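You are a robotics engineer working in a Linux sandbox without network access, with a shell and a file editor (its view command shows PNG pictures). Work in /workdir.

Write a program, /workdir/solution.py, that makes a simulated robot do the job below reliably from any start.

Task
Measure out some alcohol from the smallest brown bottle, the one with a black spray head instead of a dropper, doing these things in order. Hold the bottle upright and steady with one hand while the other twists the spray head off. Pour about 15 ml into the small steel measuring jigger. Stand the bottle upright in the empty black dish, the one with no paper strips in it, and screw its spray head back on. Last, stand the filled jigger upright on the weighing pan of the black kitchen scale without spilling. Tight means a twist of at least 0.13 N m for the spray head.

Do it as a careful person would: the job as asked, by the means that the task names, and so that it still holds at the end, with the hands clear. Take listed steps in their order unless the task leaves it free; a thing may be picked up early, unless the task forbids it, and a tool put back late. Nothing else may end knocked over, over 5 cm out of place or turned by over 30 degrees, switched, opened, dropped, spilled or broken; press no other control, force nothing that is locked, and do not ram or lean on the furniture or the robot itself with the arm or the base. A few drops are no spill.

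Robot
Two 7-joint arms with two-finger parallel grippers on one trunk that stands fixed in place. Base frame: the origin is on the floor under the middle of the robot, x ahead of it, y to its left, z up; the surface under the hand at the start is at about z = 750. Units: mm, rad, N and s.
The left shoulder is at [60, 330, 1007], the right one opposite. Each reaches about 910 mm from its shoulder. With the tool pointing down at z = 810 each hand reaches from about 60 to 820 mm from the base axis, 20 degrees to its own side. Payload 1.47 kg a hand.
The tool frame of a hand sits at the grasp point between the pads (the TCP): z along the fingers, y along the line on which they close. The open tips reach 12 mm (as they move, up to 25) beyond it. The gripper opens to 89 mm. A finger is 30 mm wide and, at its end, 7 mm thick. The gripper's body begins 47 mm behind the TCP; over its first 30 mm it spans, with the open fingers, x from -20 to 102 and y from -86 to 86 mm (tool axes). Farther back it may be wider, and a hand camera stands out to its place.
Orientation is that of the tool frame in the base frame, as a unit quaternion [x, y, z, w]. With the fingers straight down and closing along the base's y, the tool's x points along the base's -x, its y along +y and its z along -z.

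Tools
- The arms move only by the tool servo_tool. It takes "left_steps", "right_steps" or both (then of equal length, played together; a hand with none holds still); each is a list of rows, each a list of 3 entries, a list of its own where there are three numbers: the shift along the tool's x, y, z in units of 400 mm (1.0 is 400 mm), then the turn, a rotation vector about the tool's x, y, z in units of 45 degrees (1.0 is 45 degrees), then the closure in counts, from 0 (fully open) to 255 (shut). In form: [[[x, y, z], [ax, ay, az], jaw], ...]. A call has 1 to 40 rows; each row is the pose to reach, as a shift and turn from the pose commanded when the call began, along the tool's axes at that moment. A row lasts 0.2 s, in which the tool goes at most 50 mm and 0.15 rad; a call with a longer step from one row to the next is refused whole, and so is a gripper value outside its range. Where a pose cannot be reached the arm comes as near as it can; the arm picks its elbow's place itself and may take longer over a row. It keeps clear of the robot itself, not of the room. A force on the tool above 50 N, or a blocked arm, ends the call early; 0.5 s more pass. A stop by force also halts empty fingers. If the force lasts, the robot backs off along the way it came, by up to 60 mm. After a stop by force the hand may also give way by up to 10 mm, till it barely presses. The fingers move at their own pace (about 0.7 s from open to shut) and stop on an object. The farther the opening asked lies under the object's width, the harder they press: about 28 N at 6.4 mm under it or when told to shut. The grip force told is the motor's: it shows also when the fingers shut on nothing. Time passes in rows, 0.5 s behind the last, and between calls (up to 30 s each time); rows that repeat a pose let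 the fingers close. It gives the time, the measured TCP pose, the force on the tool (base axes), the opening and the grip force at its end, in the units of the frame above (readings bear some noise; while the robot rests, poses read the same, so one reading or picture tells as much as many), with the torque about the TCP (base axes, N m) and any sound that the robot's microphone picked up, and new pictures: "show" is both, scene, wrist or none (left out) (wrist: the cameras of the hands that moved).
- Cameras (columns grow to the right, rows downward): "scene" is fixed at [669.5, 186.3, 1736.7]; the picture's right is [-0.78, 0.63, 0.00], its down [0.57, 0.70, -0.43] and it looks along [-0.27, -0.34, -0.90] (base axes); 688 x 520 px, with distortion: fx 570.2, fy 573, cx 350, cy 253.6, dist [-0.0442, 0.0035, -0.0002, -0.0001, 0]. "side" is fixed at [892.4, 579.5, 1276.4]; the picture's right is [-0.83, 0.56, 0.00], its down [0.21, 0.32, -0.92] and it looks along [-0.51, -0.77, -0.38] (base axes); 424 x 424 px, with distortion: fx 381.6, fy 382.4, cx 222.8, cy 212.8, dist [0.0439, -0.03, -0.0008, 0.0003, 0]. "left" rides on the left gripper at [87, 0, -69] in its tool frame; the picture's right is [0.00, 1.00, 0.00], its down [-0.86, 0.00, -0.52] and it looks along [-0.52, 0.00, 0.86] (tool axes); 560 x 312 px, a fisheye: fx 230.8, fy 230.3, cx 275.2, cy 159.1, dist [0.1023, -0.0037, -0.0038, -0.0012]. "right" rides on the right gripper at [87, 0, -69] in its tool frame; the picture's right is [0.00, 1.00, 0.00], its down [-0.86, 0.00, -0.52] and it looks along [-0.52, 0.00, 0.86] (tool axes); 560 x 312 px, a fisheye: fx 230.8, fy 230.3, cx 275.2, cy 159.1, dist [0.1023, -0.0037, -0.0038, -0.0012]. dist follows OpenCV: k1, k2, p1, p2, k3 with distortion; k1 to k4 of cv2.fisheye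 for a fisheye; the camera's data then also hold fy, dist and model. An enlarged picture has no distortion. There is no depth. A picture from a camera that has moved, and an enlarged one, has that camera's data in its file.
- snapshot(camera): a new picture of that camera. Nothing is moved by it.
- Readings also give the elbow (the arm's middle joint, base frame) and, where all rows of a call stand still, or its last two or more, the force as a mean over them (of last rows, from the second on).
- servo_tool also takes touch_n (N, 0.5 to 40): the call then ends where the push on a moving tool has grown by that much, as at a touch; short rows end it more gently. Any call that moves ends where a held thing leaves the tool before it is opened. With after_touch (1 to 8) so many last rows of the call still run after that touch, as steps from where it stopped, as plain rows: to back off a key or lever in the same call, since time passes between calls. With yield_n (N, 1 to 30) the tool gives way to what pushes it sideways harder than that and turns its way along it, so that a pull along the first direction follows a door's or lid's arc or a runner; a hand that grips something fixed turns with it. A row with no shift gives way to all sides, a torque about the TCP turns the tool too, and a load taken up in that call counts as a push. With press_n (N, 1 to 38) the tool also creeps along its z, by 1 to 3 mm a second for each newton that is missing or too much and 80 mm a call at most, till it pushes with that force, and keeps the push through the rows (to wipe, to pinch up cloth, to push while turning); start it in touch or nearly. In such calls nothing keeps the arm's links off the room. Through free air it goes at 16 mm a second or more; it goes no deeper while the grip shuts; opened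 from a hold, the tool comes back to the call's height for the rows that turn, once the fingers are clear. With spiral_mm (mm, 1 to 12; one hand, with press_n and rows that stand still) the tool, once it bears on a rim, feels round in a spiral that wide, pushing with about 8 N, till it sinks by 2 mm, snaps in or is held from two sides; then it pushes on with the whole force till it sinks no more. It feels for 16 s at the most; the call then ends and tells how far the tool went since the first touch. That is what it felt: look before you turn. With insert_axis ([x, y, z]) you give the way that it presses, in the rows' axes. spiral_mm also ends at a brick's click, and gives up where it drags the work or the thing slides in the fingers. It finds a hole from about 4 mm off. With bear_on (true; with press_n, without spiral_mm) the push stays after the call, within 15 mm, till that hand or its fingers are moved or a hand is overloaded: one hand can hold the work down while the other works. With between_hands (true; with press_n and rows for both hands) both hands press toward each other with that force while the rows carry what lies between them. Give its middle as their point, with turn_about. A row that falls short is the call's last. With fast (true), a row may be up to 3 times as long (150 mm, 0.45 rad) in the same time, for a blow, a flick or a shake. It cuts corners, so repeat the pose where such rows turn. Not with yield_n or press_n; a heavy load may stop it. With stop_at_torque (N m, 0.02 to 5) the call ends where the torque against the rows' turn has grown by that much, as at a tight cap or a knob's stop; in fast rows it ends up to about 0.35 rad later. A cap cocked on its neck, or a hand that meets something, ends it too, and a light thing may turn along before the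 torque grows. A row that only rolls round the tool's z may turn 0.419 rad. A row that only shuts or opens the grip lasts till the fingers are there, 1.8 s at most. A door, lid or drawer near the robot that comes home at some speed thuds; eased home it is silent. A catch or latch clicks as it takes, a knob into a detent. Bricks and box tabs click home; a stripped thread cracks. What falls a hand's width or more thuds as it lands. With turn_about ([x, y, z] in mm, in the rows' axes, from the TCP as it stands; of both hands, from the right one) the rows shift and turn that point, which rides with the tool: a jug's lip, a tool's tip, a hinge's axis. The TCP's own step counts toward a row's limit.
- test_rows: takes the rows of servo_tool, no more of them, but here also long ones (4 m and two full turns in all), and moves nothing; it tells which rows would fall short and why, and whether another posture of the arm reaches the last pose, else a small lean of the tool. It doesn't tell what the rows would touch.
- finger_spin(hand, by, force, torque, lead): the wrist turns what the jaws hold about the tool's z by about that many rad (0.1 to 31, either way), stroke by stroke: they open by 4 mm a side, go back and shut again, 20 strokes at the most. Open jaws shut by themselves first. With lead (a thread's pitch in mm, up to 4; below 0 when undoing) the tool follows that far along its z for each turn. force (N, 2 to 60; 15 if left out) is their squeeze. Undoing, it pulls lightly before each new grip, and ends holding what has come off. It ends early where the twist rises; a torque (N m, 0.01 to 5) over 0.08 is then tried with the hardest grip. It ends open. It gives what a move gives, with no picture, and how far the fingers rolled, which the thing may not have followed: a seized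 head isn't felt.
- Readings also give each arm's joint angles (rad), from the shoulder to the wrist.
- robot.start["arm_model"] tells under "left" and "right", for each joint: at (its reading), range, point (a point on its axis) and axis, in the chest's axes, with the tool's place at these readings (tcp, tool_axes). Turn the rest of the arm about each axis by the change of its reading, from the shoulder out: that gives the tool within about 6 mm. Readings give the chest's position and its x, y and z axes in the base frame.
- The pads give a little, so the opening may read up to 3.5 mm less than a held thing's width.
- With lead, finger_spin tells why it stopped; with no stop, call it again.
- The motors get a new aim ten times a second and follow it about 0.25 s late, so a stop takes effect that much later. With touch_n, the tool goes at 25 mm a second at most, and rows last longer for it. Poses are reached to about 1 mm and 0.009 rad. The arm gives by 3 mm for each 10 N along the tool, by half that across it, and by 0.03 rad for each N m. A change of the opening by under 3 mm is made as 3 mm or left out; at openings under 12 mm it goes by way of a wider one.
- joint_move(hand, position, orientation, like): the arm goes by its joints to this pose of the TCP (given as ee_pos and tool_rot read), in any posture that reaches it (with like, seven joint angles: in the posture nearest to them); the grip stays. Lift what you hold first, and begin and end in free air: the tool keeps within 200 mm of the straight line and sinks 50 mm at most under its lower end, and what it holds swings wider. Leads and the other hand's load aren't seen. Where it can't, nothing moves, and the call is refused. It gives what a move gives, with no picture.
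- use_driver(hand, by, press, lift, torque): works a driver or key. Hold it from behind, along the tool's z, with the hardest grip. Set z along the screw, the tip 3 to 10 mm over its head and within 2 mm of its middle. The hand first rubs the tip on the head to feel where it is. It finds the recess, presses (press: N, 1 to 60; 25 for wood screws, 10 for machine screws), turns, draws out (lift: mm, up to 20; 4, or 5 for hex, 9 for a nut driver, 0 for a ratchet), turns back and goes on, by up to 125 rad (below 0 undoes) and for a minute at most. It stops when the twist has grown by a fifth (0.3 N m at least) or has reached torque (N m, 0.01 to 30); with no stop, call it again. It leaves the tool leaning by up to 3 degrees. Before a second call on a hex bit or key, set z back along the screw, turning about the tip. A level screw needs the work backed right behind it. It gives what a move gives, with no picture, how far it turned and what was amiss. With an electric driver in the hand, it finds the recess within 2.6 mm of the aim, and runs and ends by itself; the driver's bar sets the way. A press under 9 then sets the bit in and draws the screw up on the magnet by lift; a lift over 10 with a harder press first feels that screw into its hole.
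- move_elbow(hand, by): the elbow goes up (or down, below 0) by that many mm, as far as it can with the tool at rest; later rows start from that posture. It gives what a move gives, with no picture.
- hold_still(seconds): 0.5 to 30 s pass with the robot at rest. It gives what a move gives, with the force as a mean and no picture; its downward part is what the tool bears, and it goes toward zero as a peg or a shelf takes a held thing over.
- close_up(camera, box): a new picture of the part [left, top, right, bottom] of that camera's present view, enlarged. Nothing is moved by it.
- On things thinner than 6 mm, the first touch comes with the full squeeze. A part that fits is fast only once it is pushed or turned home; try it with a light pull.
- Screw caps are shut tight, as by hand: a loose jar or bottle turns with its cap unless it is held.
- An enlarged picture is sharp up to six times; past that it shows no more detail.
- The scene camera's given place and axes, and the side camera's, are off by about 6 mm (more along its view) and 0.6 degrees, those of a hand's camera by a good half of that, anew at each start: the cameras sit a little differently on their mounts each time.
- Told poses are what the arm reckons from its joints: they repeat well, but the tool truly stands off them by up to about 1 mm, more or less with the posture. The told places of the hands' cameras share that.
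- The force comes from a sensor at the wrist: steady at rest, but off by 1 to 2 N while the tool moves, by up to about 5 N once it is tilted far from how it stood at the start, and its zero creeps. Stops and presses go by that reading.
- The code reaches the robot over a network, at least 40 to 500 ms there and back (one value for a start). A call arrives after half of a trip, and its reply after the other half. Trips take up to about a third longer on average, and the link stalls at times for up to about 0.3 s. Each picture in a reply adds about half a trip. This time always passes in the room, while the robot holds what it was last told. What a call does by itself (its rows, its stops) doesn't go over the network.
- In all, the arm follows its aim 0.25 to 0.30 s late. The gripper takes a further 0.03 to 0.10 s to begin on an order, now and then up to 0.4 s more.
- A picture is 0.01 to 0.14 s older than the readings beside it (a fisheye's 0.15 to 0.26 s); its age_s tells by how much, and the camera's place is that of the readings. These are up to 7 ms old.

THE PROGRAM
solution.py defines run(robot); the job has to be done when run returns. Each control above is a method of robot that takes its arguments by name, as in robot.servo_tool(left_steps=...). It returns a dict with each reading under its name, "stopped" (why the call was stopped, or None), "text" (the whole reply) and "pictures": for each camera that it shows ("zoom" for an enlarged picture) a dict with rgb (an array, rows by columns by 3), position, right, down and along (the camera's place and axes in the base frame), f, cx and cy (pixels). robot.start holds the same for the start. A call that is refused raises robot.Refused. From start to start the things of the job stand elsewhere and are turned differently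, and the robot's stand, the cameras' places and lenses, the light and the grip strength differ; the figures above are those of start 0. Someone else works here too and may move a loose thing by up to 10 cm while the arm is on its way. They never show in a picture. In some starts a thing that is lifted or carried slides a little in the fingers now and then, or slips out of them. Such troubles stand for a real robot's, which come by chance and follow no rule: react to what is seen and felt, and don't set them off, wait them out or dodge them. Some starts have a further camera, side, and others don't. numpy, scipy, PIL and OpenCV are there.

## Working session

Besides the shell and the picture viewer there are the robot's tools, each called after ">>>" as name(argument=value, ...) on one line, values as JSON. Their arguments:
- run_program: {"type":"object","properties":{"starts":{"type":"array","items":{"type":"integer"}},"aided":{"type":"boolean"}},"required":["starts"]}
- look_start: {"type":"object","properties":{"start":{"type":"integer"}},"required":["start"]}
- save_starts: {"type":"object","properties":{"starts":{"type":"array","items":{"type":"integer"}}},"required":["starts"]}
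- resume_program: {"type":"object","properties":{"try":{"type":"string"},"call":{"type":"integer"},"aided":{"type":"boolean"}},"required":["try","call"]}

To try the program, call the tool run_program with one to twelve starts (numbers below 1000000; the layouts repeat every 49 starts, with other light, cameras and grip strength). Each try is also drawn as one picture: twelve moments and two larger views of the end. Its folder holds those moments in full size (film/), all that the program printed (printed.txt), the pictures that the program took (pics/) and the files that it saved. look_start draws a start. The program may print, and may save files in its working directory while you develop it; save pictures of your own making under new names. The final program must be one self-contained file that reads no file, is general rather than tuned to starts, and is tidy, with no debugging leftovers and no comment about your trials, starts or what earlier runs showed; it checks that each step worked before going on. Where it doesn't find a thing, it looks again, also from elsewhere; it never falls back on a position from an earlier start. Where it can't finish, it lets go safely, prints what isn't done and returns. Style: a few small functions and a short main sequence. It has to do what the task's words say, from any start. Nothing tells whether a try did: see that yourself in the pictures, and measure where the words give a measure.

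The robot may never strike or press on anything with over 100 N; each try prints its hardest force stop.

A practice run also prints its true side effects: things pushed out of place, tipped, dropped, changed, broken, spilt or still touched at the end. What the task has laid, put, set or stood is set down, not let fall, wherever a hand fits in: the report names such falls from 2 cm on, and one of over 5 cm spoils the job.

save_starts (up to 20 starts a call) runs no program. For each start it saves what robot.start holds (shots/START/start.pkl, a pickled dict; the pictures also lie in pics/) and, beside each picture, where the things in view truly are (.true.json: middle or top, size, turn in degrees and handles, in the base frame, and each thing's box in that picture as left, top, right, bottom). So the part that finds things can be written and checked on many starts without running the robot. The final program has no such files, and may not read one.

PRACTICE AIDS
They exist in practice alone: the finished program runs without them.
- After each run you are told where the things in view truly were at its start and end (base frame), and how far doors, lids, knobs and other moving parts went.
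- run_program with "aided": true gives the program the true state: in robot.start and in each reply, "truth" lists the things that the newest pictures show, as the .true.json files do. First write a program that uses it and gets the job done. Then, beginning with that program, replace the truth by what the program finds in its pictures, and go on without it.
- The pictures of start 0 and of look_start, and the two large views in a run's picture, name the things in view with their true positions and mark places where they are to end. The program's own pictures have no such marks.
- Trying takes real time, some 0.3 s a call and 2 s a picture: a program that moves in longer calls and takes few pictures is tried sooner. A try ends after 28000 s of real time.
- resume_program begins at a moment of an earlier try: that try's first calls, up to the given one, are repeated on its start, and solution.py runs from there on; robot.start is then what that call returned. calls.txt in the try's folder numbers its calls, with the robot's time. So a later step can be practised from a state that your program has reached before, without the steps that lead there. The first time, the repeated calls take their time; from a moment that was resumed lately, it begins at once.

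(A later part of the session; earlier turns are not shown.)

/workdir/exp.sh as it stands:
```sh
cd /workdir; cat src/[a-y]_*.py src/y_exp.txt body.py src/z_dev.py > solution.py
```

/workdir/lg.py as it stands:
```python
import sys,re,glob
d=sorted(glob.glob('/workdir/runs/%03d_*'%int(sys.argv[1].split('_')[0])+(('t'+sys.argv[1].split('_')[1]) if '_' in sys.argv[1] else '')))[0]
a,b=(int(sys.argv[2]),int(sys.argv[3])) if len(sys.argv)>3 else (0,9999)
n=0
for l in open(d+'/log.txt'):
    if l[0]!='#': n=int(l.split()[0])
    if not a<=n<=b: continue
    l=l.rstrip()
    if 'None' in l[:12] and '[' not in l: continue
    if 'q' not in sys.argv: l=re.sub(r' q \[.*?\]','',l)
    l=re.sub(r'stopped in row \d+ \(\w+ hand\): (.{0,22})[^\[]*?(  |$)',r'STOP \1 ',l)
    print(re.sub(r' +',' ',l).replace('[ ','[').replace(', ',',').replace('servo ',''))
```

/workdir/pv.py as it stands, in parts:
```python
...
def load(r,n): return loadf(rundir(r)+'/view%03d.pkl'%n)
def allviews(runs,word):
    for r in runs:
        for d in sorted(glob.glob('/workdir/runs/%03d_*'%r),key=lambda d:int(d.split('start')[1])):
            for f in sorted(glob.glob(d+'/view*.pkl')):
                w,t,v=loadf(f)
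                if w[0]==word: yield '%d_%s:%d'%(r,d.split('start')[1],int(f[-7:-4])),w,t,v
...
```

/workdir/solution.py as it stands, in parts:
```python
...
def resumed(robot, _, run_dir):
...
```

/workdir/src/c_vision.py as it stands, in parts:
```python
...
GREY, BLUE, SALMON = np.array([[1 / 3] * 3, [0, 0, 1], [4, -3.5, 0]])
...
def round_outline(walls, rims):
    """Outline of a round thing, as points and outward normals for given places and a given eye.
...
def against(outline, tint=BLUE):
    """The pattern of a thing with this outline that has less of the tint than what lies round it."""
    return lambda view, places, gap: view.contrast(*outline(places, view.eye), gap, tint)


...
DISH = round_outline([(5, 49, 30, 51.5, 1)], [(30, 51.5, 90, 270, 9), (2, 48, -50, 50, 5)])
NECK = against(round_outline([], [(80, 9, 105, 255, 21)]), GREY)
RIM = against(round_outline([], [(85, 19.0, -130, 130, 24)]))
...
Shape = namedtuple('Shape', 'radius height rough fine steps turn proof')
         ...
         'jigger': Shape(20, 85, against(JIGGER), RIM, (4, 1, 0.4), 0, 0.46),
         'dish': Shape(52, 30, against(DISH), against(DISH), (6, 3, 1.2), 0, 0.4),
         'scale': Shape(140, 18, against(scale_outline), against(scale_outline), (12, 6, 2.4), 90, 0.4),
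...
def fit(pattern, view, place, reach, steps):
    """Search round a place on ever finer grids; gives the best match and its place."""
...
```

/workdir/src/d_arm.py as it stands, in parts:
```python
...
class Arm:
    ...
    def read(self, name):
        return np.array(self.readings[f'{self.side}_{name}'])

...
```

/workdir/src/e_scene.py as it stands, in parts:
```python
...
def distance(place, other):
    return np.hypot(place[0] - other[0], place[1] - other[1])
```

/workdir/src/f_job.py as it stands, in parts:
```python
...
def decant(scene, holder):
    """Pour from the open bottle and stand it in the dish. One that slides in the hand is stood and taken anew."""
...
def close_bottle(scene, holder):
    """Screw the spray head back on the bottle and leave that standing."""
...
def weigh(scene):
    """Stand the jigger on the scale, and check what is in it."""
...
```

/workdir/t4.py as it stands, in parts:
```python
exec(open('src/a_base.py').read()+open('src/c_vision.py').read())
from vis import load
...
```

View /workdir/v/a.png

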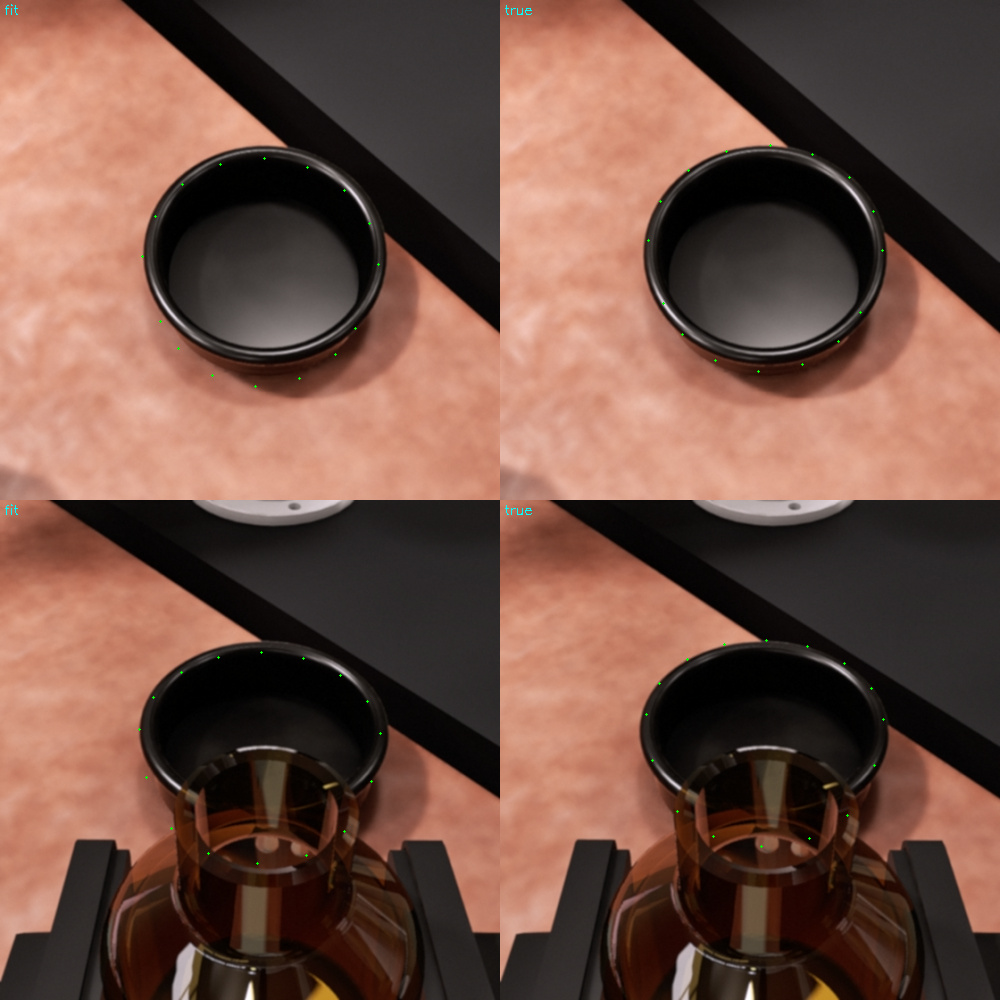

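```bash
cd /workdir && cat > t14.py <<'EOF'
from pv import *
data=[(n,w,t,v[0]) for n,w,t,v in allviews(range(20,40),'fine') if w[1]=='dish']
print(len(data))
def D(r,rf,foot=5): return round_outline([(5, rf+1, 30, r, 1)], [(30, r, 90, 270, 9), (2, rf, -50, 50, foot)])
for name,pat in [('old',against(DISH)),('53.5 blue',against(D(53.5,48))),('53.5 salmon',against(D(53.5,48),SALMON)),('53.5 50 salmon',against(D(53.5,50),SALMON)),('52.5 salmon',against(D(52.5,48),SALMON)),
   ('rim salmon',against(round_outline([], [(28, 53.5, 60, 300, 13),(2,48,-50,50,3)]),SALMON))]:
    tr,fa=[],[]
    for n,w,t,v in data:
        if 'dish' not in t: continue
        s,p=fit(pat,v,w[3],[30,30,0,0],(3,1.2))
        e=distance(p,t['dish'])
        (tr if e<30 else fa).append((s,e))
    tr=np.array(tr); print(name,len(tr),'score min/5%/med',np.percentile(tr[:,0],[0,5,50]),'err med/90/max',np.percentile(tr[:,1],[50,90,100]),'false',np.sort([f[0] for f in fa])[::-1][:5])
EOF
python t14.py
```

```text
19
old 19 score min/5%/med [0.39 0.4  0.47] err med/90/max [5.23 7.94 8.99] false []
53.5 blue 19 score min/5%/med [0.39 0.39 0.51] err med/90/max [ 4.94  8.96 10.47] false []
53.5 salmon 19 score min/5%/med [0.32 0.37 0.67] err med/90/max [ 2.2  7.  13.8] false []
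53.5 50 salmon 19 score min/5%/med [0.32 0.37 0.61] err med/90/max [ 3.2   9.57 12.21] false []
52.5 salmon 19 score min/5%/med [0.37 0.4  0.7 ] err med/90/max [2.51 8.28 9.3 ] false []
rim salmon 19 score min/5%/med [0.43 0.44 0.85] err med/90/max [2.51 4.74 8.17] false []
```

```bash
cd /workdir && python - <<'EOF'
s=open('src/c_vision.py').read()
s=s.replace("""NECK = against(""","""DISH_RIM = against(round_outline([], [(28, 53.5, 60, 300, 13), (2, 48, -50, 50, 3)]), SALMON)
NECK = against(""")
s=s.replace("Shape(52, 30, against(DISH), against(DISH), (6, 3, 1.2), 0, 0.4)","Shape(53, 30, against(DISH), DISH_RIM, (6, 3, 1.2), 0, 0.42)")
open('src/c_vision.py','w').write(s)
EOF
cat > body.py <<'EOF'
def run(robot):
    scene = resumed(robot, '038_start2', '031_start2'); holder, twister = scene.arms
    decant(scene, holder)
    close_bottle(scene, holder)
    weigh(scene)
EOF
sh exp.sh; python - <<'EOF'
from pv import *
for n,w,t,v in allviews(range(20,40),'fine'):
    if w[1]=='dish':
        s,p=fit(DISH_RIM,v[0],w[3],[30,30,0,0],(3,1.2)); print(n,'%.2f %.2f'%(w[2],s),p[:2]-t['dish'][:2],v[0].eye)
EOF
```

```text
30_0:10 0.59 0.89 [-0.8 -1.4] [ 512.41 -196.91 1189.43]
30_0:35 0.50 0.67 [-0.8  0.4] [ 286.5  -160.39  950.81]
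30_1:4 0.53 0.91 [0.  0.4] [ 521.94 -184.31 1193.52]
31_1:3 0.55 0.90 [0.  0.4] [ 521.42 -183.98 1193.61]
31_1:17 0.45 0.59 [ 0.  -2.6] [ 437.67 -207.81  951.97]
31_2:3 0.48 0.44 [2.2 1.8] [ 514.99 -187.81 1191.48]
31_3:3 0.53 0.83 [-1.8  1.4] [ 515.92 -192.5  1190.17]
31_3:18 0.42 0.69 [0.  1.4] [403.88 -68.2  958.98]
31_4:3 0.51 0.90 [-2.4 -1.6] [ 516.86 -191.39 1195.07]
31_5:3 0.46 0.90 [ 0.6 -4. ] [ 515.96 -189.69 1191.18]
31_5:19 0.48 0.65 [-0.6 -0.4] [185.73 -88.46 953.48]
31_6:3 0.52 0.86 [-1.2 -2.2] [ 514.55 -190.24 1194.66]
33_7:5 0.50 0.85 [2.6 2.6] [ 514.11 -189.61 1186.6 ]
33_9:5 0.47 0.88 [0.6 1.2] [ 521.21 -192.92 1195.14]
33_11:5 0.51 0.85 [-1.2 -2.2] [ 514.58 -188.6  1190.51]
33_13:5 0.52 0.89 [-3.6 -1.4] [ 514.65 -194.89 1188.78]
36_2:33 0.40 0.43 [5.8 4.8] [368.4  -47.42 950.9 ]
38_2:29 0.41 0.44 [7.6 3. ] [ 442.84   39.92 1038.82]
39_2:1 0.46 0.69 [0.4 0.6] [ 380.53  -24.7  1043.79]
```

>>> resume_program(try="031_start2", call=85, aided=true)

```text
start 2: the program ran to its end; ended at 524 s after 157 calls; force stops 0; side effects: spray is still touched; spray/cap is still touched; picture: runs/040_start2/film.png
truly, at the start (base frame, mm): spray bottle middle [725.0, -144.0, 790.0], turned -50.0 degrees; jigger middle [723.0, 97.0, 793.0], turned -90.0 degrees; empty dish middle [260.0, -138.0, 765.0], turned -125.0 degrees; kitchen scale pan top [388.0, 130.0, 768.0], turned -90.0 degrees; kitchen scale middle [370.0, 130.0, 759.0], turned -90.0 degrees; kitchen scale tare button middle [284.0, 75.0, 769.0], slid to -0.0 (shut 0.0, open 2.0); record card middle [598.0, 114.0, 751.0], turned -88.0 degrees; paper straw middle [611.0, 279.0, 756.0], turned 177.0 degrees
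truly, at the end (base frame, mm): spray bottle middle [256.0, -138.0, 795.0], turned -155.0 degrees; jigger middle [509.0, -59.0, 793.0], turned -127.0 degrees; empty dish middle [260.0, -138.0, 765.0], turned -125.0 degrees; kitchen scale pan top [388.0, 130.0, 768.0], turned -90.0 degrees; spray button middle [256.0, -138.0, 862.0], slid to -0.0 (shut 0.0, open 4.0); spray head middle [256.0, -138.0, 809.0], turned -53.0 degrees; kitchen scale tare button middle [284.0, 75.0, 769.0], slid to -0.0 (shut 0.0, open 2.0); kitchen scale middle [370.0, 130.0, 759.0], turned -90.0 degrees; record card middle [598.0, 114.0, 751.0], turned -88.0 degrees
truly, parts that move: kitchen scale tare button slides from 0 (shut) to 2 (open) mm: -0 at the start, -0 to -0 on the way, -0 at the end; spray button slides from 0 (shut) to 4 (open) mm: -0 at the start, -0 to -0 on the way, -0 at the end
FAILED the right hand could not go where it should
```

```bash
cd /workdir && python lg.py 40_2 | grep -v "level\|pour " | sed -n '1,14p;36,200p' | cut -c1-200
```

```text
1 191.6 l [432.8 -161.2 936.2 -72. 15.1] F [-1.3 -1.1 -0.2] Tz 0.28 w 37.2 bottle[434,-166,873,0,-103]
# bring bottle 1.11 [474.1 112. 930.3 -78.2 45. ] | true [434,-166,873,0,-103]
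2 195.2 l [474.1 111.7 929.3 -78.1 45.1] F [-0.6 -0.5 -0.5] Tz 0.1 w 37.2 bottle[472,119,859,30,-112]
3 None l close bottle[473,119,859,30,-112]
# fine jigger 0.91 [507.4 -58. 750. 0. ] | true [509,-59,750,0,-127] v1
4 197.6 l [492.4 9.8 905.7 -78.3 59.8] F [-0.2 -0.3 -0.5] Tz 0.03 w 37.2 bottle[490,22,839,45,-118]
# slid 0.87 [0. -1. -26.] v2
6 199.9 l [471.4 114. 930.9 -78.6 44.8] F [-0.6 -0.8 -0.2] Tz 0.11 w 37.2 bottle[470,121,861,30,-113]
# bring bottle 0.32 [432.2 -160.5 932.1 -67.2 15. ] | true [470,121,861,30,-113]
7 203.4 l [434.3 -160.4 931. -66.8 15.2] F [-1.3 -0.9 0.1] Tz 0.27 w 37.2 bottle[436,-165,868,0,-97]
8 204.5 l [431.9 -160.3 932.1 -67.3 15.2] F [-1.1 -0.9 -0.2] Tz 0.25 w 37.2 bottle[434,-165,869,0,-98]
9 206.9 l [431.9 -160.9 837.2 -67.3 14.8] F [-1.2 -1.1 -0.1] Tz 0.28 w 37.2 bottle[434,-166,774,0,-98]
10 210.6 l [432.5 -160.9 813.1 -67.2 14.7] F [-1.1 -1.2 0.3] Tz 0.26 w 37.2 STOP the force on the tool bottle[434,-165,750,0,-98]
11 211.9 l [432.6 -160.9 813.1 -67.3 14.7] F [-1.2 -1.2 0.8] Tz 0.27 w 37.2 STOP the force on the tool 
32 243.3 l [501. -20.1 866.5 -78.2 75.5] F [0.2 -0.2 -0.6] Tz 0.01 w 36.0 bottle[502,-22,817,60,-110]
33 None l close bottle[501,-22,817,60,-109]
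34 244.9 l [500.1 -19.9 865. -78.2 77.2] F [0. -0.3 -0.7] Tz 0.01 w 36.0 bottle[501,-22,816,62,-110]
35 None l close bottle[500,-22,816,62,-110]
36 246.4 l [499.9 -20.9 863.3 -78.2 78.1] F [-0.2 -0.3 -0.9] Tz 0.01 w 36.0 bottle[500,-23,815,63,-111]
38 248.0 l [500.3 -20.4 862.2 -78.3 80.3] F [0. -0.3 -0.7] Tz 0.01 w 36.0 bottle[501,-22,815,65,-114]
39 None l close bottle[500,-22,815,65,-114]
40 249.6 l [500.1 -19.3 862. -78.2 81.3] F [0.4 -0.4 -0.6] Tz 0.0 w 36.0 bottle[500,-21,815,66,-115]
42 251.1 l [499.9 -20.6 861.8 -78.3 82.9] F [0.1 -0.2 -0.9] Tz 0.0 w 36.0 bottle[500,-22,816,68,-116]
44 252.7 l [500.1 -20.1 861.8 -78.2 84.5] F [0. 0.1 -0.9] Tz -0.01 w 36.0 bottle[500,-21,816,69,-118]
46 254.3 l [500.2 -20.3 861.4 -78.1 86.1] F [0.4 -0.3 -0.7] Tz -0.01 w 36.0 bottle[500,-21,816,71,-121]
48 255.9 l [500.5 -20.4 860.7 -78.2 87.6] F [0.1 -0.1 -0.7] Tz 0.01 w 36.0 bottle[500,-21,817,72,-123]
50 257.5 l [500.4 -19.6 860. -78.2 89.2] F [0.3 -0.1 -0.7] Tz 0.0 w 36.0 bottle[500,-20,817,74,-125]
52 259.0 l [499.7 -20.8 861.1 -78.2 90.1] F [0.2 0.1 -0.8] Tz 0.0 w 36.0 bottle[500,-21,819,75,-127]
53 None l close bottle[500,-21,818,75,-127]
54 260.6 l [500.8 -20.8 860.7 -78.3 92.2] F [0.1 -0.1 -0.9] Tz 0.0 w 36.0 bottle[500,-20,819,77,-131]
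56 262.1 l [499.5 -20.6 861.5 -78.1 93.4] F [0.4 0.1 -0.8] Tz 0.0 w 36.0 bottle[499,-20,821,78,-134]
58 263.6 l [500.6 -20.9 862. -78.2 94.9] F [0.4 0.2 -0.9] Tz 0.0 w 36.0 bottle[500,-20,822,80,-137]
59 None l close bottle[500,-20,822,80,-136]
60 265.2 l [500.1 -21.4 862.5 -78.2 96.6] F [0.2 0.2 -0.8] Tz -0.01 w 36.0 bottle[500,-20,824,81,-141]
62 266.8 l [500.5 -21.3 863. -78.2 98.3] F [0.3 -0.2 -0.7] Tz 0.0 w 36.0 bottle[500,-20,825,83,-146]
64 268.3 l [500.2 -21.4 863.1 -78.1 99.2] F [0.4 -0.2 -0.7] Tz -0.01 w 36.0 bottle[500,-20,826,84,-149]
66 269.9 l [500.5 -22.2 863.9 -78.4 101.2] F [0. 0. -0.6] Tz -0.01 w 36.0 bottle[500,-20,828,86,-155]
68 271.4 l [500.6 -22.1 863.6 -78.3 102.3] F [0.1 0. -0.8] Tz -0.01 w 36.0 bottle[500,-20,829,87,-159]
70 275.2 l [505.3 -45.3 912.3 -78.1 15.1] F [-1.3 -0.9 0.2] Tz 0.25 w 36.0 bottle[507,-54,870,0,-95]
# bring bottle 0.98 [401.2 -24.5 935.3 -139.2 45. ] | true [507,-54,870,0,-95]
71 279.1 l [401.6 -24.8 935.3 -139.2 44.9] F [-0.9 0. 0. ] Tz 0.06 w 36.0 bottle[396,-29,882,30,-158]
72 None l close bottle[397,-29,882,30,-158]
# fine dish 0.63 [260.4 -137.4 750. 0. ] | true [260,-138,750,0,-125] v29
73 281.7 l [266.2 -131.6 936.5 -139.2 15.1] F [-1.5 -0.2 0.4] Tz 0.13 w 36.0 bottle[259,-138,894,0,-156]
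74 284.1 l [265.9 -131.9 842. -139.3 15.2] F [-1.4 -0.4 0.3] Tz 0.11 w 36.0 bottle[259,-138,799,0,-156]
75 289.8 l [266.2 -133. 797.6 -139.3 14.9] F [-1.5 -0.2 1.4] Tz 0.14 w 36.0 STOP the force on the tool bottle[259,-139,755,0,-156]
76 291.1 l [266.2 -133. 797.6 -139.3 14.9] F [-1.6 -0.2 1.3] Tz 0.14 w 54.5 bottle[259,-139,755,0,-155]
77 292.2 l [266.4 -132. 797.6 -139.3 14.9] F [-1.4 -0.3 1.4] Tz 0.11 w 54.5
78 293.8 l [266.4 -131.9 796.9 -139.3 15.1] F [-1.6 -0.3 1.4] Tz 0.12 w 36.0 bottle[259,-138,755,0,-155]
79 298.7 r joint [260.4 -137.6 998.4 -139.1 90.1] F [-0.1 0.4 -0.2] Tz 0.01 w 0.0 bottle[258,-138,755,0,-155]
80 300.2 r [260.6 -137.5 998.3 -139.1 90.1] F [0. 0.4 -0.1] Tz 0.01 w 40.0 bottle[259,-138,755,0,-155]
81 302.8 r [259.9 -137.1 887.8 -104.3 89.8] F [-0.2 0.6 -0.5] Tz 0.01 w 40.0
82 305.7 r [260.3 -137.7 850.5 -104.4 90. ] F [0. 0.4 0. ] Tz 0.01 w 40.0
83 307.7 r [260. -137.6 850.6 -104.5 90. ] F [-1.5 1.3 0. ] Tz -0.02 w 18.0 bottle[259,-139,755,0,-155]
84 309.0 r [260.8 -137.5 850.7 -104.5 90. ] F [0. 0.4 0. ] Tz 0.0 w 45.2 bottle[258,-138,755,0,-155]
85 310.8 r [260.2 -137.8 998.2 -104.5 90. ] F [-0.1 0.3 0.1] Tz 0.01 w 45.2 bottle[259,-138,755,0,-155]
86 312.3 r [260.3 -137.8 998.1 -104.5 90. ] F [0.1 0.2 -0.2] Tz 0.01 w 88.8
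87 317.6 r joint [399.8 -520. 1099.8 40. 64.6] F [-0.1 0.6 -0.1] Tz -0.02 w 88.8
88 318.9 l [266.4 -131.9 796.9 -139.3 15.1] F [-1.5 -0.3 1.1] Tz 0.13 w 62.4
89 321.0 l [331.5 -75.6 850. -139.2 14.7] F [-1.6 -0.3 1.2] Tz 0.13 w 62.4
90 322.6 l [331.4 -75.7 850. -139.4 14.8] F [-1.6 -0.4 1.1] Tz 0.12 w 88.8
# fine bottle 0.35 [258.4 -138.2 755. 0. ] | true [259,-138,755,0,-155] v30
92 324.7 l [310.7 -94.6 1002.9 -139.3 15.2] F [-1.5 -0.4 1.1] Tz 0.1 w 88.8
93 327.7 l joint [401. 519.3 1100.1 -40.1 65. ] F [-0.2 -0.7 0.3] Tz 0.05 w 88.8
94 329.2 r joint [265.5 -502.8 979.8 58.4 56.8] F [0.4 0.4 0.1] Tz 0.03 w 88.8
96 331.0 r joint [324.4 -381.4 979.8 87.3 56.8] F [0.4 0. 0.2] Tz 0.05 w 88.8
# rough fallen head (0.67 [178.2 -432.7 -88. ]) (0.58 [186.2 -272.7 -80. ]) (0.53 [290.2 -172.7 -160. ]) (0.51 [182.2 -184.7 104. ]) | true [407,-516,748,90,-46] v31
# fine fallen head 0.35 [192.2 -457.1 750. -100.8] | true [407,-516,748,90,-46] v32
# fine fallen head 0.37 [184.2 -299.5 750. 82.4] | true [407,-516,748,90,-46] v33
# fine fallen head 0.39 [190.2 -163.1 750. 280. ] | true [407,-516,748,90,-46] v34
101 348.9 r joint [196.4 -596.8 979.2 26.9 50.3] F [-0.1 0.5 0.2] Tz -0.05 w 88.8
103 350.5 r joint [270.9 -494.5 980.5 60.5 56.6] F [0.3 0.2 0.3] Tz 0.04 w 88.8
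# rough fallen head (0.69 [382.2 -538.7 -136. ]) (0.53 [190.2 -482.7 -84. ]) (0.53 [182.2 -406.7 -104. ]) (0.53 [190.2 -446.7 -84. ]) | true [407,-516,748,90,-46] v35
# fine fallen head 0.67 [377.4 -531.1 750. -136.8] | true [407,-516,748,90,-46] v36
# plan raise head [377.4 -531.1 750. -136.8] ((inf left 220.71) (1.95 right -135.76)) | true [407,-516,748,90,-46]
106 366.9 r joint [363.4 -545. 1025.3 -135.6 105. ] F [0.1 0.4 0. ] Tz 0.0 w 88.8
# fine fallen head 0.85 [380.6 -541.9 750. -135.2] | true [407,-516,748,90,-46] v37
108 370.4 r [357.6 -550. 894.3 -136.1 104.8] F [0.1 0.4 0.2] Tz 0.01 w 88.8
# fine fallen head 0.61 [379. -539.9 750. -147.6] | true [407,-516,748,90,-46] v38
110 373.9 r [357.6 -549.9 894.3 -136.1 104.8] F [0. 0.4 0.2] Tz 0.0 w 44.0
111 376.0 r [376.1 -541.9 778.1 -146.4 104.9] F [-0.3 0.3 1.3] Tz -0.02 w 44.0
112 377.6 r [376.5 -542.3 779.2 -146.5 105. ] F [1.3 -1. 2.8] Tz 0.02 w 22.8 head[409,-516,748,90,-51]
113 382.1 r [376.3 -542.1 918.2 -146.3 105. ] F [0. 0.2 -0.2] Tz 0.0 w 22.8 head[409,-516,887,90,-51]
# bring head 1.19 [250.3 -127. 983.9 -45.7 15. ] | true [409,-516,887,90,-51]
114 388.8 r [250.9 -126.5 983.8 -45.7 15.1] F [-0.4 0.2 0. ] Tz -0.09 w 22.8 head[261,-140,899,5,122]
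115 389.9 r [249.9 -127.6 984. -45.7 15.1] F [-0.5 0.1 0.1] Tz -0.06 w 22.8 head[260,-142,899,5,122]
116 391.3 r [250.4 -127.7 956. -45.6 14.8] F [-0.6 0.3 0.2] Tz -0.07 w 22.8 head[260,-142,872,6,122]
117 398.0 r [250. -126.6 897.6 -45.8 15. ] F [-0.6 0.1 0.2] Tz -0.05 w 22.8 head[260,-141,813,5,122]
118 403.7 r [251. -126.8 861.1 -45.7 15. ] F [-0.7 0.3 0.8] Tz -0.03 w 22.8 STOP the force on the tool bottle[259,-139,755,0,-155] head[261,-141,777,5,121]
119 405.2 r [251. -126.8 861.1 -45.7 15. ] F [-0.6 -0.1 0.4] Tz -0.03 w 50.4 head[258,-138,774,16,120]
120 408.0 r [189. -64.8 897.2 -45.8 14.9] F [-0.5 0.1 0.4] Tz -0.06 w 50.4
121 409.6 r [189.1 -64.8 897.2 -45.8 14.9] F [-0.4 0.3 0. ] Tz -0.09 w 88.8
122 411.3 r [210.6 -85.7 1049.1 -45.8 15.2] F [-0.3 0.2 0.1] Tz -0.1 w 88.8
123 415.5 r joint [399.9 -520.2 1099.9 40. 65.1] F [0.3 0.5 0. ] Tz 0.0 w 88.8
124 417.5 l joint [310.2 -96.8 1002.7 -139.5 14.9] F [-1.7 -0.3 1.2] Tz 0.12 w 88.8
125 420.1 l [331.8 -73. 850.1 -139.1 14.9] F [-1.5 -0.3 1.2] Tz 0.11 w 88.8
126 421.6 l [332. -72.9 851.1 -139.2 15.1] F [-1.6 -0.3 1.1] Tz 0.12 w 54.0
127 423.9 l [266.8 -132.4 796.5 -139.1 15. ] F [-1.7 -0.2 1.3] Tz 0.13 w 54.0
128 425.5 l [266.8 -132.5 796.6 -139.2 15.1] F [-1.7 -0.3 1.2] Tz 0.16 w 36.0 head[258,-138,774,16,121]
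129 431.8 r joint [260.1 -137.4 998.4 -139.4 90.1] F [0.6 0.2 0.1] Tz 0.01 w 88.8 head[258,-139,774,16,122]
130 433.4 r [260.1 -137.5 998.2 -139.4 90. ] F [0.4 0.2 0.1] Tz 0.01 w 40.4
131 435.9 r [260.6 -137.3 887.8 -104.1 89.8] F [0.5 -0.1 0.3] Tz 0.01 w 40.4 heard head[259,-139,775,12,92]
132 438.9 r [260.4 -137.3 850.6 -104.1 89.8] F [0.4 0.1 0.2] Tz 0.01 w 40.4 head[261,-139,775,16,95]
133 440.4 r [260.3 -137.1 850.6 -104.3 89.8] F [0.4 0.1 0.3] Tz 0.01 w 21.6 head[259,-137,770,6,107]
134 457.9 r [260.1 -137.1 849.2 -103.4 89.7] F [-0.1 0.7 3.7] Tz 0.0 w 21.6 the right tool went since the first touch head[259,-137,768,6,107]
135 462.5 r [261.4 -138.3 849.4 -174.4 90. ] F [2.7 -3.2 5.7] Tz 0.02 w 21.6 bottle[258,-139,755,0,-155] head[260,-138,768,6,37]
# turned 70.08 False
136 464.3 r [261.6 -138.7 849.4 -174.4 90. ] F [0.6 0.2 0. ] Tz 0.01 w 31.6 bottle[259,-139,755,0,-155] head[259,-139,768,0,36]
137 467.0 r [259.6 -135.8 847.2 -104.3 90.4] F [0.2 0. -0.3] Tz 0.02 w 31.6
138 468.3 r [259.8 -136. 847.1 -104.3 90.3] F [1.5 -1.2 0.1] Tz 0.02 w 22.0 bottle[258,-139,755,0,-155] head[258,-139,768,0,36]
139 472.9 r [260. -137.3 847.1 -174.6 90.8] F [5.4 -5.8 -0.1] Tz 0.05 w 22.0 bottle[256,-138,755,0,-155] head[256,-138,768,1,-34]
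# turned 140.39 False
140 475.1 r [260.9 -137.8 847. -174.7 90.8] F [0.4 0. 0.3] Tz 0.02 w 31.6 bottle[259,-139,755,0,-155] head[259,-139,768,0,-34]
141 477.8 r [258. -135. 849.2 -104. 90.1] F [0.3 -0.2 0. ] Tz 0.02 w 31.6
142 479.1 r [258.8 -135.4 849.2 -104. 90. ] F [2.3 -1.3 0.2] Tz 0.01 w 22.0 bottle[257,-139,755,0,-155] head[257,-139,768,0,-34]
143 483.7 r [259.6 -137.1 848.7 -174. 90.2] F [6.1 -6. 0. ] Tz 0.06 w 22.0 bottle[255,-138,755,0,-155] head[255,-137,767,0,-104]
# turned 210.13 False
144 486.3 r [261.8 -138.5 848.8 -173.9 90.3] F [0.4 0.1 0.1] Tz 0.01 w 32.0 bottle[259,-139,755,0,-155] head[259,-139,767,0,-104]
145 489.0 r [256.5 -133.5 849.8 -104.3 89.9] F [0.5 0.2 -0.1] Tz 0.01 w 32.0
146 490.6 r [258.2 -134. 850.3 -104.4 89.9] F [3.2 -1.9 0.2] Tz 0.01 w 21.6 bottle[256,-139,755,0,-155] head[256,-139,767,0,-104]
147 495.1 r [259.8 -136.1 849.9 -174.2 90.3] F [6.7 -9.3 2.2] Tz 0.08 w 21.6 bottle[254,-137,755,1,-155] head[254,-137,767,1,-174]
# turned 279.99 False
148 497.9 r [262.7 -137.9 849.8 -174.3 90.5] F [0.2 -0.1 0.2] Tz 0.01 w 32.0 bottle[259,-139,755,0,-155] head[259,-139,767,0,-174]
149 500.6 r [254.7 -133.9 848.5 -104.3 90.2] F [1.9 -2.4 0. ] Tz -0.01 w 32.0 bottle[258,-138,755,0,-155] head[258,-138,767,0,-121]
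150 502.1 r [256.6 -133.7 849. -104.2 90. ] F [5. -3.9 0.1] Tz 0.02 w 22.0 bottle[255,-138,755,0,-155] head[255,-138,767,0,-116]
151 506.7 r [257.2 -136.2 848.7 -174.3 90.3] F [9.5 -9.5 -0.1] Tz 0.08 w 22.0 bottle[252,-137,755,0,-155] head[252,-137,767,1,174]
# turned 349.96 False
152 509.4 r [260.8 -138.4 848.6 -173.9 90.6] F [0.4 -0.2 0. ] Tz 0.01 w 32.0 bottle[259,-139,755,0,-155] head[259,-139,767,0,174]
153 512.1 r [254.3 -132. 848.9 -104.7 89.7] F [2.2 -2.8 0. ] Tz -0.01 w 32.5 bottle[257,-138,755,0,-155] head[257,-138,767,0,-93]
154 513.4 r [256.1 -132.3 849.4 -104.6 90.1] F [6.6 -3.7 -0.2] Tz 0.04 w 22.0 bottle[254,-138,755,0,-155] head[254,-138,767,0,-86]
155 518.0 r [257.6 -135.5 849.5 -174.7 90.4] F [11.5 -12.4 1.2] Tz 0.13 w 22.0 bottle[251,-137,755,1,-156] head[251,-136,767,1,-156]
# turned 420.38 False
156 520.8 r [262.1 -138.2 849.3 -174.5 90.8] F [0.4 0.1 0.1] Tz 0.01 w 32.0 bottle[259,-139,755,0,-155] head[259,-139,767,0,-155]
157 523.5 r [253.2 -130.9 849.5 -104.7 89.2] F [3.9 -3.5 1.8] Tz 0.0 w 32.8 bottle[256,-138,755,0,-155] head[256,-138,768,0,-53]
# FAILED the right hand could not go where it should
```

```bash
cd /workdir && python lg.py 40_2 129 157 q | grep -v "^#" | cut -c1-150; python - <<'EOF'
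import pickle,numpy as np
s=pickle.load(open('/workdir/shots/2/start.pkl','rb'))
print(np.array(s['arm_model']['right']['range']))
EOF
sed -n '1,5p' runs/040_start2/calls.txt; ls runs/040_start2 | head -20
```

```text
129 431.8 r joint [260.1 -137.4 998.4 -139.4 90.1] F [0.6 0.2 0.1] Tz 0.01 w 88.8 q [-0.7 -0.6 1.1 2.2 -2.6 -1.3 -0.6] head[258,-139,774,16,122]
130 433.4 r [260.1 -137.5 998.2 -139.4 90. ] F [0.4 0.2 0.1] Tz 0.01 w 40.4 q [-0.7 -0.6 1.1 2.2 -2.6 -1.3 -0.6]
131 435.9 r [260.6 -137.3 887.8 -104.1 89.8] F [0.5 -0.1 0.3] Tz 0.01 w 40.4 q [-0.8 -0.3 1.4 2.3 -2.7 -0.9 -1. ] heard head[259,-139,775,12,92]
132 438.9 r [260.4 -137.3 850.6 -104.1 89.8] F [0.4 0.1 0.2] Tz 0.01 w 40.4 q [-1. -0.3 1.6 2.4 -2.7 -0.8 -1.1] head[261,-139,775,16,95]
133 440.4 r [260.3 -137.1 850.6 -104.3 89.8] F [0.4 0.1 0.3] Tz 0.01 w 21.6 q [-1. -0.3 1.6 2.4 -2.7 -0.8 -1.1] head[259,-137,770,6,107]
134 457.9 r [260.1 -137.1 849.2 -103.4 89.7] F [-0.1 0.7 3.7] Tz 0.0 w 21.6 q [-1. -0.3 1.6 2.4 -2.7 -0.8 -1.1] the right tool went since the first to
135 462.5 r [261.4 -138.3 849.4 -174.4 90. ] F [2.7 -3.2 5.7] Tz 0.02 w 21.6 q [-1. -0.7 1.4 2.4 -2.3 -1. -0.3] bottle[258,-139,755,0,-155] head[260,-
136 464.3 r [261.6 -138.7 849.4 -174.4 90. ] F [0.6 0.2 0. ] Tz 0.01 w 31.6 q [-1. -0.7 1.4 2.4 -2.3 -1. -0.3] bottle[259,-139,755,0,-155] head[259,-1
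137 467.0 r [259.6 -135.8 847.2 -104.3 90.4] F [0.2 0. -0.3] Tz 0.02 w 31.6 q [-1. -0.3 1.6 2.4 -2.7 -0.8 -1.1]
138 468.3 r [259.8 -136. 847.1 -104.3 90.3] F [1.5 -1.2 0.1] Tz 0.02 w 22.0 q [-1. -0.3 1.6 2.4 -2.7 -0.8 -1.1] bottle[258,-139,755,0,-155] head[258,-
139 472.9 r [260. -137.3 847.1 -174.6 90.8] F [5.4 -5.8 -0.1] Tz 0.05 w 22.0 q [-1. -0.7 1.4 2.5 -2.3 -1. -0.3] bottle[256,-138,755,0,-155] head[256,-
140 475.1 r [260.9 -137.8 847. -174.7 90.8] F [0.4 0. 0.3] Tz 0.02 w 31.6 q [-1. -0.7 1.4 2.5 -2.3 -1. -0.3] bottle[259,-139,755,0,-155] head[259,-139
141 477.8 r [258. -135. 849.2 -104. 90.1] F [0.3 -0.2 0. ] Tz 0.02 w 31.6 q [-1. -0.3 1.6 2.4 -2.7 -0.8 -1.1]
142 479.1 r [258.8 -135.4 849.2 -104. 90. ] F [2.3 -1.3 0.2] Tz 0.01 w 22.0 q [-1. -0.3 1.6 2.4 -2.7 -0.8 -1.1] bottle[257,-139,755,0,-155] head[257,-
143 483.7 r [259.6 -137.1 848.7 -174. 90.2] F [6.1 -6. 0. ] Tz 0.06 w 22.0 q [-1. -0.7 1.4 2.5 -2.3 -1. -0.3] bottle[255,-138,755,0,-155] head[255,-13
144 486.3 r [261.8 -138.5 848.8 -173.9 90.3] F [0.4 0.1 0.1] Tz 0.01 w 32.0 q [-1. -0.7 1.4 2.5 -2.3 -1. -0.3] bottle[259,-139,755,0,-155] head[259,-1
145 489.0 r [256.5 -133.5 849.8 -104.3 89.9] F [0.5 0.2 -0.1] Tz 0.01 w 32.0 q [-1. -0.4 1.6 2.4 -2.6 -0.8 -1.1]
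146 490.6 r [258.2 -134. 850.3 -104.4 89.9] F [3.2 -1.9 0.2] Tz 0.01 w 21.6 q [-1. -0.4 1.6 2.4 -2.6 -0.8 -1.1] bottle[256,-139,755,0,-155] head[256,-
147 495.1 r [259.8 -136.1 849.9 -174.2 90.3] F [6.7 -9.3 2.2] Tz 0.08 w 21.6 q [-1. -0.7 1.4 2.5 -2.3 -1. -0.3] bottle[254,-137,755,1,-155] head[254,-
148 497.9 r [262.7 -137.9 849.8 -174.3 90.5] F [0.2 -0.1 0.2] Tz 0.01 w 32.0 q [-1. -0.7 1.4 2.5 -2.3 -1. -0.3] bottle[259,-139,755,0,-155] head[259,-
149 500.6 r [254.7 -133.9 848.5 -104.3 90.2] F [1.9 -2.4 0. ] Tz -0.01 w 32.0 q [-1. -0.4 1.6 2.4 -2.6 -0.8 -1.1] bottle[258,-138,755,0,-155] head[258
150 502.1 r [256.6 -133.7 849. -104.2 90. ] F [5. -3.9 0.1] Tz 0.02 w 22.0 q [-1. -0.4 1.6 2.4 -2.6 -0.8 -1.1] bottle[255,-138,755,0,-155] head[255,-1
151 506.7 r [257.2 -136.2 848.7 -174.3 90.3] F [9.5 -9.5 -0.1] Tz 0.08 w 22.0 q [-1. -0.7 1.4 2.5 -2.3 -1. -0.3] bottle[252,-137,755,0,-155] head[252,
152 509.4 r [260.8 -138.4 848.6 -173.9 90.6] F [0.4 -0.2 0. ] Tz 0.01 w 32.0 q [-1. -0.7 1.4 2.5 -2.3 -1. -0.3] bottle[259,-139,755,0,-155] head[259,-
153 512.1 r [254.3 -132. 848.9 -104.7 89.7] F [2.2 -2.8 0. ] Tz -0.01 w 32.5 q [-1. -0.4 1.6 2.4 -2.6 -0.8 -1.1] bottle[257,-138,755,0,-155] head[257,
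154 513.4 r [256.1 -132.3 849.4 -104.6 90.1] F [6.6 -3.7 -0.2] Tz 0.04 w 22.0 q [-1. -0.4 1.6 2.4 -2.6 -0.8 -1.1] bottle[254,-138,755,0,-155] head[254
155 518.0 r [257.6 -135.5 849.5 -174.7 90.4] F [11.5 -12.4 1.2] Tz 0.13 w 22.0 q [-1. -0.7 1.4 2.5 -2.3 -1. -0.3] bottle[251,-137,755,1,-156] head[251
156 520.8 r [262.1 -138.2 849.3 -174.5 90.8] F [0.4 0.1 0.1] Tz 0.01 w 32.0 q [-1. -0.7 1.4 2.5 -2.3 -1. -0.3] bottle[259,-139,755,0,-155] head[259,-1
157 523.5 r [253.2 -130.9 849.5 -104.7 89.2] F [3.9 -3.5 1.8] Tz 0.0 w 32.8 q [-1. -0.4 1.6 2.4 -2.6 -0.8 -1.1] bottle[256,-138,755,0,-155] head[256,-
[[-3.05433  3.05433]
 [-2.02458  2.05949]
 [-3.05433  3.05433]
 [-0.05236  3.15905]
 [-3.05433  3.05433]
 [-1.65806  3.10669]
 [-3.05433  3.05433]]
1 4.4 s joint_move
2 8.5 s joint_move
3 8.7 s snapshot
4 9.0 s snapshot
5 11.9 s close_up
calls.txt
film
film.png
log.txt
pics
printed.txt
solution.py
view001.pkl
view002.pkl
view003.pkl
view004.pkl
view005.pkl
view006.pkl
view007.pkl
view008.pkl
view009.pkl
view010.pkl
view011.pkl
view012.pkl
view013.pkl
```

```bash
cd /workdir && python lg.py 31_1 | grep -v "level\|pour " | sed -n '40,200p' | cut -c1-170 | grep -n "" | sed -n '1,14p'; python lg.py 31_1 | grep -A32 "neck" | cut -c1-170
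```

```text
1:# plan bottle [775.6 -143.2 750. 0. ] ((0.57 left -58.35) (0.65 right 49.83)) | true [775,-144,750,0,-50]
2:30 71.5 r joint [400.3 -519.9 1099.8 40.3 65.1] F [0.3 -0.1 0.3] Tz 0.02 w 88.7
3:31 75.0 l joint [741.6 -87.8 997.6 -58.2 15.1] F [-0.8 -1.5 -2.5] Tz 0.21 w 88.7
4:# fine bottle 0.47 [777.6 -149.2 750. 0. ] | true [775,-144,750,0,-50] v10
5:33 77.2 l [725.9 -62.3 844.6 -58.3 14.9] F [-0.9 -1.2 -2.2] Tz 0.19 w 88.7
6:# fine bottle 0.43 [782.4 -156. 750. 0. ] | true [775,-144,750,0,-50] v11
7:35 79.0 l [725.9 -62.2 845.2 -58.3 14.9] F [-0.8 -1.3 -2.2] Tz 0.19 w 61.9
8:36 81.5 l [778.1 -150.2 791.7 -58.5 15. ] F [-0.7 -1. -2.2] Tz 0.16 w 61.9
9:37 83.0 l [777.5 -149.8 792.6 -58.5 14.9] F [-0.9 -1.3 -2.2] Tz 0.23 w 36.4 bottle[774,-144,750,0,-50] head[774,-144,760,0,-50]
10:38 87.1 l [778.4 -149.6 917.4 -58.4 14.9] F [-0.5 -1.2 -3.5] Tz 0.15 w 36.4 bottle[775,-144,875,0,-50] head[775,-144,885,0,-50]
11:# put bottle [620. -20. 750. 0.] 0.28 [610.4 15.4 924.8 -74.8 15. ] | true [775,-144,875,0,-50]
12:39 90.1 l [610.2 16.5 925. -75. 15.3] F [-0.3 -1.4 -3.3] Tz 0.09 w 36.4 bottle[609,23,883,0,-66] head[609,22,893,0,-66]
13:40 92.8 l [618.5 -14. 813.9 -74.6 14.9] F [-0.4 -1.5 -2.9] Tz 0.12 w 36.4 bottle[617,-8,771,0,-66] head[617,-8,782,0,-66]
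14:41 96.2 l [618.2 -13.5 792.5 -74.6 14.8] F [-0.5 -1.6 -1.8] Tz 0.14 w 36.4 STOP the force on the tool bottle[617,-7,750,0,-66] head[617,-7,760,0,-66]
# neck bottle 0.84 [620.1 -17.5 750. 0. ] [618.4 -13.2 750. 0. ] | true [619,-13,756,0,-64] v15
104 218.7 r joint [400.1 -519.8 1099.9 40.1 65. ] F [0.7 -0.6 0.1] Tz 0.05 w 21.8 head[412,-509,1023,25,139]
105 221.4 l [617.6 -11.6 923. -62.6 15.2] F [-0.3 -1.4 -3.1] Tz 0.12 w 37.1 bottle[619,-13,881,0,-64]
106 223.5 l [495.4 -67.2 922. -64.2 15.2] F [-0.6 -1.4 -3.1] Tz 0.17 w 37.1 bottle[496,-69,880,0,-66]
107 226.4 l [485.4 -46.3 901. -64.6 64.5] F [0. -0.5 -1.8] Tz 0.01 w 37.1 bottle[486,-46,857,49,-67]
# fine jigger 0.86 [500.8 -80. 750. 0. ] | true [501,-80,750,0,-129] v16
109 228.6 l [484.4 -45.1 868. -64.4 74.1] F [0.1 0. -1.4] Tz 0.0 w 37.1 bottle[484,-44,828,59,-68]
# level 0.97 [500.5 -80.4 753.5] 30.00 0.47
# pour 59.00 0.00
111 230.1 l [484.2 -45. 865.9 -64.3 75.6] F [0.1 -0.2 -1.6] Tz 0.01 w 37.1 bottle[484,-44,827,61,-67]
# level 0.97 [500.5 -80.7 753.1] 30.00 0.61
# pour 60.50 0.00
113 231.5 l [484. -45.5 864.8 -64.4 77.2] F [0.1 0. -1.4] Tz 0.0 w 37.1 bottle[484,-45,826,62,-68]
# level 0.97 [500.8 -80.7 753.1] 30.00 0.63
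# pour 62.00 0.00
115 233.0 l [484.3 -45.6 863.3 -64.3 78.2] F [0. -0.1 -1.3] Tz 0.01 w 37.1 bottle[484,-45,825,63,-68]
# level 0.97 [500.8 -80.7 753.3] 30.00 0.57
# pour 63.50 0.00
117 234.5 l [484. -45.2 862.6 -64.3 80.3] F [0. -0.6 -1.2] Tz 0.0 w 37.1 bottle[484,-45,826,65,-68]
# level 0.96 [500.8 -81.3 753.5] 30.00 0.72
# pour 65.00 0.00
119 235.9 l [483.9 -45.2 862.2 -64.3 81.2] F [0.2 -0.4 -1.4] Tz 0.0 w 37.1 bottle[484,-44,826,66,-68]
# level 0.94 [501.1 -81. 753.9] 30.00 0.77
# pour 66.50 0.00
121 237.3 l [484.4 -44.9 861.9 -64.1 83. ] F [-0.2 -0.1 -1.4] Tz 0.0 w 37.1 bottle[484,-44,826,68,-69]
# level 0.94 [500.8 -81.6 753.6] 30.00 0.75
# pour 68.00 0.00
123 238.8 l [484.4 -44.8 861.1 -64.8 84.5] F [0. -0.2 -1. ] Tz 0.0 w 37.1 bottle[484,-44,826,69,-69]
# level 0.94 [500.8 -81.3 753.3] 30.00 0.75
# pour 69.50 0.00
125 240.4 l [483.9 -45.3 861.9 -64.3 86.1] F [-0.1 0. -1.5] Tz 0.0 w 37.1 bottle[483,-44,828,71,-69]
# level 0.95 [500.8 -81.3 753.6] 30.00 0.78
# pour 71.00 0.00
--
# neck bottle 0.66 [464.6 -341.6 755. 0. ] [468. -346.2 755. 0. ] | true [467,-340,755,0,-84] v18
161 280.4 r joint [465. -341.6 998.2 -77.7 90.1] F [0.9 -1. 0. ] Tz 0.0 w 21.1 head[465,-341,923,1,24]
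162 282.4 r [464.1 -341.8 929.8 -77.5 89.8] F [1.1 -0.6 -0.2] Tz 0.0 w 21.1 head[464,-342,854,1,24]
163 287.7 r [464.6 -341.3 870.4 -77.5 89.8] F [0.4 -1. 0. ] Tz 0.0 w 21.1 head[464,-341,795,1,24]
164 289.6 r [464.6 -341.2 868.5 -42.6 90.1] F [0.7 -0.8 0.1] Tz 0.0 w 21.1 head[464,-341,794,1,59]
165 291.9 r [464.3 -341.9 860. -42.7 90.2] F [0.2 -0.9 0.8] Tz 0.01 w 21.1 STOP the force on the tool head[464,-341,786,0,59]
166 297.2 r [466.1 -340.7 850.8 -42.6 90.2] F [0.9 -0.7 0.5] Tz 0.0 w 21.1 STOP it sank and bears agai head[466,-340,777,1,59]
167 301.7 r [466.7 -340.8 850.1 -112.7 90.1] F [1.1 -0.6 -0.1] Tz 0.0 w 21.1 head[467,-341,776,1,-10]
168 303.1 r [466.6 -340.8 850.1 -112.7 90.1] F [1.1 -0.7 0. ] Tz -0.01 w 32.3 head[467,-340,768,0,-10]
169 305.8 r [466.5 -340.8 850.1 -42.6 90.1] F [0.9 -1.2 -0.4] Tz -0.01 w 32.3
170 307.4 r [466.7 -340.6 850.1 -42.6 90.1] F [2.1 0.1 -0.3] Tz 0.01 w 22.1 bottle[466,-341,755,0,-84] head[466,-341,768,0,-11]
171 311.9 r [466.7 -340.6 849.6 -112.6 90.2] F [2.5 0.7 -0.2] Tz 0.02 w 22.1 bottle[467,-340,755,0,-84] head[467,-341,768,0,-81]
172 313.2 r [466.6 -340.6 849.6 -112.6 90.2] F [1.2 -0.8 0. ] Tz 0.0 w 32.0 head[467,-340,768,0,-81]
173 315.9 r [465.6 -340.3 848.9 -42.6 90.1] F [1.2 -0.9 0.1] Tz 0.0 w 32.0
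174 317.2 r [465.7 -340.4 849. -42.6 90.2] F [2.3 0.9 0. ] Tz 0.01 w 22.1 bottle[466,-341,755,0,-84] head[466,-341,768,0,-81]
175 321.7 r [465.9 -340.5 848.5 -112.4 90.1] F [3.8 1.3 -0.1] Tz 0.02 w 22.1 head[466,-341,767,0,-151]
176 323.0 r [466. -340.4 848.6 -112.4 90.1] F [1.2 -1. -0.1] Tz 0.0 w 32.0 bottle[467,-340,755,0,-84] head[467,-340,767,0,-150]
177 325.8 r [465.5 -340.7 850. -42.8 90.2] F [0.9 -0.7 0.1] Tz 0.0 w 32.0
178 327.1 r [465.9 -340.8 849.7 -42.8 90.2] F [2.4 1.2 -0.1] Tz 0.01 w 21.8 bottle[466,-341,755,0,-84] head[466,-341,767,0,-151]
179 331.7 r [466.5 -340.5 848.8 -112.8 90.3] F [2.8 1.6 -0.1] Tz 0.02 w 21.8 head[466,-341,767,0,140]
180 333.0 r [466. -341.3 849. -112.8 90.3] F [1.2 -1.1 -0.2] Tz 0.0 w 32.0 bottle[467,-340,755,0,-84] head[467,-340,767,0,140]
181 335.7 r [465.8 -340.7 849.4 -42.2 90. ] F [1.1 -0.6 -0.1] Tz 0.0 w 32.0
182 337.0 r [466.3 -340. 849.5 -42.2 89.9] F [1.9 0. 0. ] Tz 0.01 w 21.8 head[467,-340,767,0,139]
183 341.6 r [466.6 -340.1 848.8 -112.3 89.9] F [3.4 0.4 -0.1] Tz 0.02 w 21.8 bottle[466,-340,755,0,-84] head[466,-340,766,0,69]
184 342.9 r [465.7 -340.5 849.4 -112.3 89.9] F [1. -1.1 0.1] Tz 0.0 w 32.0 bottle[467,-340,755,0,-84] head[467,-340,766,0,69]
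185 345.6 r [466.9 -340.4 849.3 -42.5 90.2] F [1.1 -0.9 -0.2] Tz 0.0 w 32.0
186 346.9 r [467. -340.3 849.3 -42.5 90.2] F [1.5 -0.6 0. ] Tz 0.0 w 22.1
187 351.9 r [466.8 -340.3 848.7 -112.2 90.1] F [1.7 -0.6 0. ] Tz 0.16 w 22.1 head[467,-340,766,0,-1]
188 353.5 r [466.2 -340. 848.6 -112.7 90.1] F [1.1 -0.9 -0.2] Tz 0.0 w 32.0
189 356.2 r [466. -340.7 849.8 -42.3 90. ] F [1. -0.9 0.1] Tz 0.0 w 32.0
190 357.5 r [466.2 -340.5 849.9 -42.3 90. ] F [2.1 0.3 0. ] Tz 0.02 w 22.1 bottle[466,-341,755,0,-84] head[466,-341,766,0,-1]
191 359.9 r [466.3 -340.7 849.8 -56.1 89.9] F [2.3 0.6 -0.1] Tz -0.16 w 22.1 STOP the torque grew by the head[466,-341,765,0,-14]
192 361.2 r [466.2 -340.9 849.6 -55.7 89.9] F [1.2 -0.9 -0.1] Tz 0.0 w 32.0
```

```bash
cd /workdir && cat > body.py <<'EOF'
def run(robot):
    def rows(shift, turn, jaw, n=1, **k):
        r = robot.servo_tool(right_steps=[[[s * (i + 1) / n / 400 for s in shift], [0, 0, turn * (i + 1) / n / 45], jaw] for i in range(n)] + [[[s / 400 for s in shift], [0, 0, turn / 45], jaw]], **k)
        print(shift, turn, jaw, k, r['right_ee_pos'], r['right_ft_force'], r['right_opening'], r['text'][:0], r['stopped'])
    for feel in ({'stop_at_torque': 0.3}, {}):
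        rows([0, 0, 0], 0, 150)
        rows([4, 0, 0], 0, 150)
        for _ in range(2):
            rows([0, 0, 0], 0, 255)
            rows([0, 0, 0], 70, 255, 18, **feel)
            rows([0, 0, 0], 0, 255)
            rows([0, 0, 0], 0, 150)
            rows([0, 0, 0], 0, 150)
            rows([0, 0, 0], -70, 150, 9)
        rows([-4, 0, 0], 0, 150)
EOF
sh exp.sh
```

```text
(no output)
```

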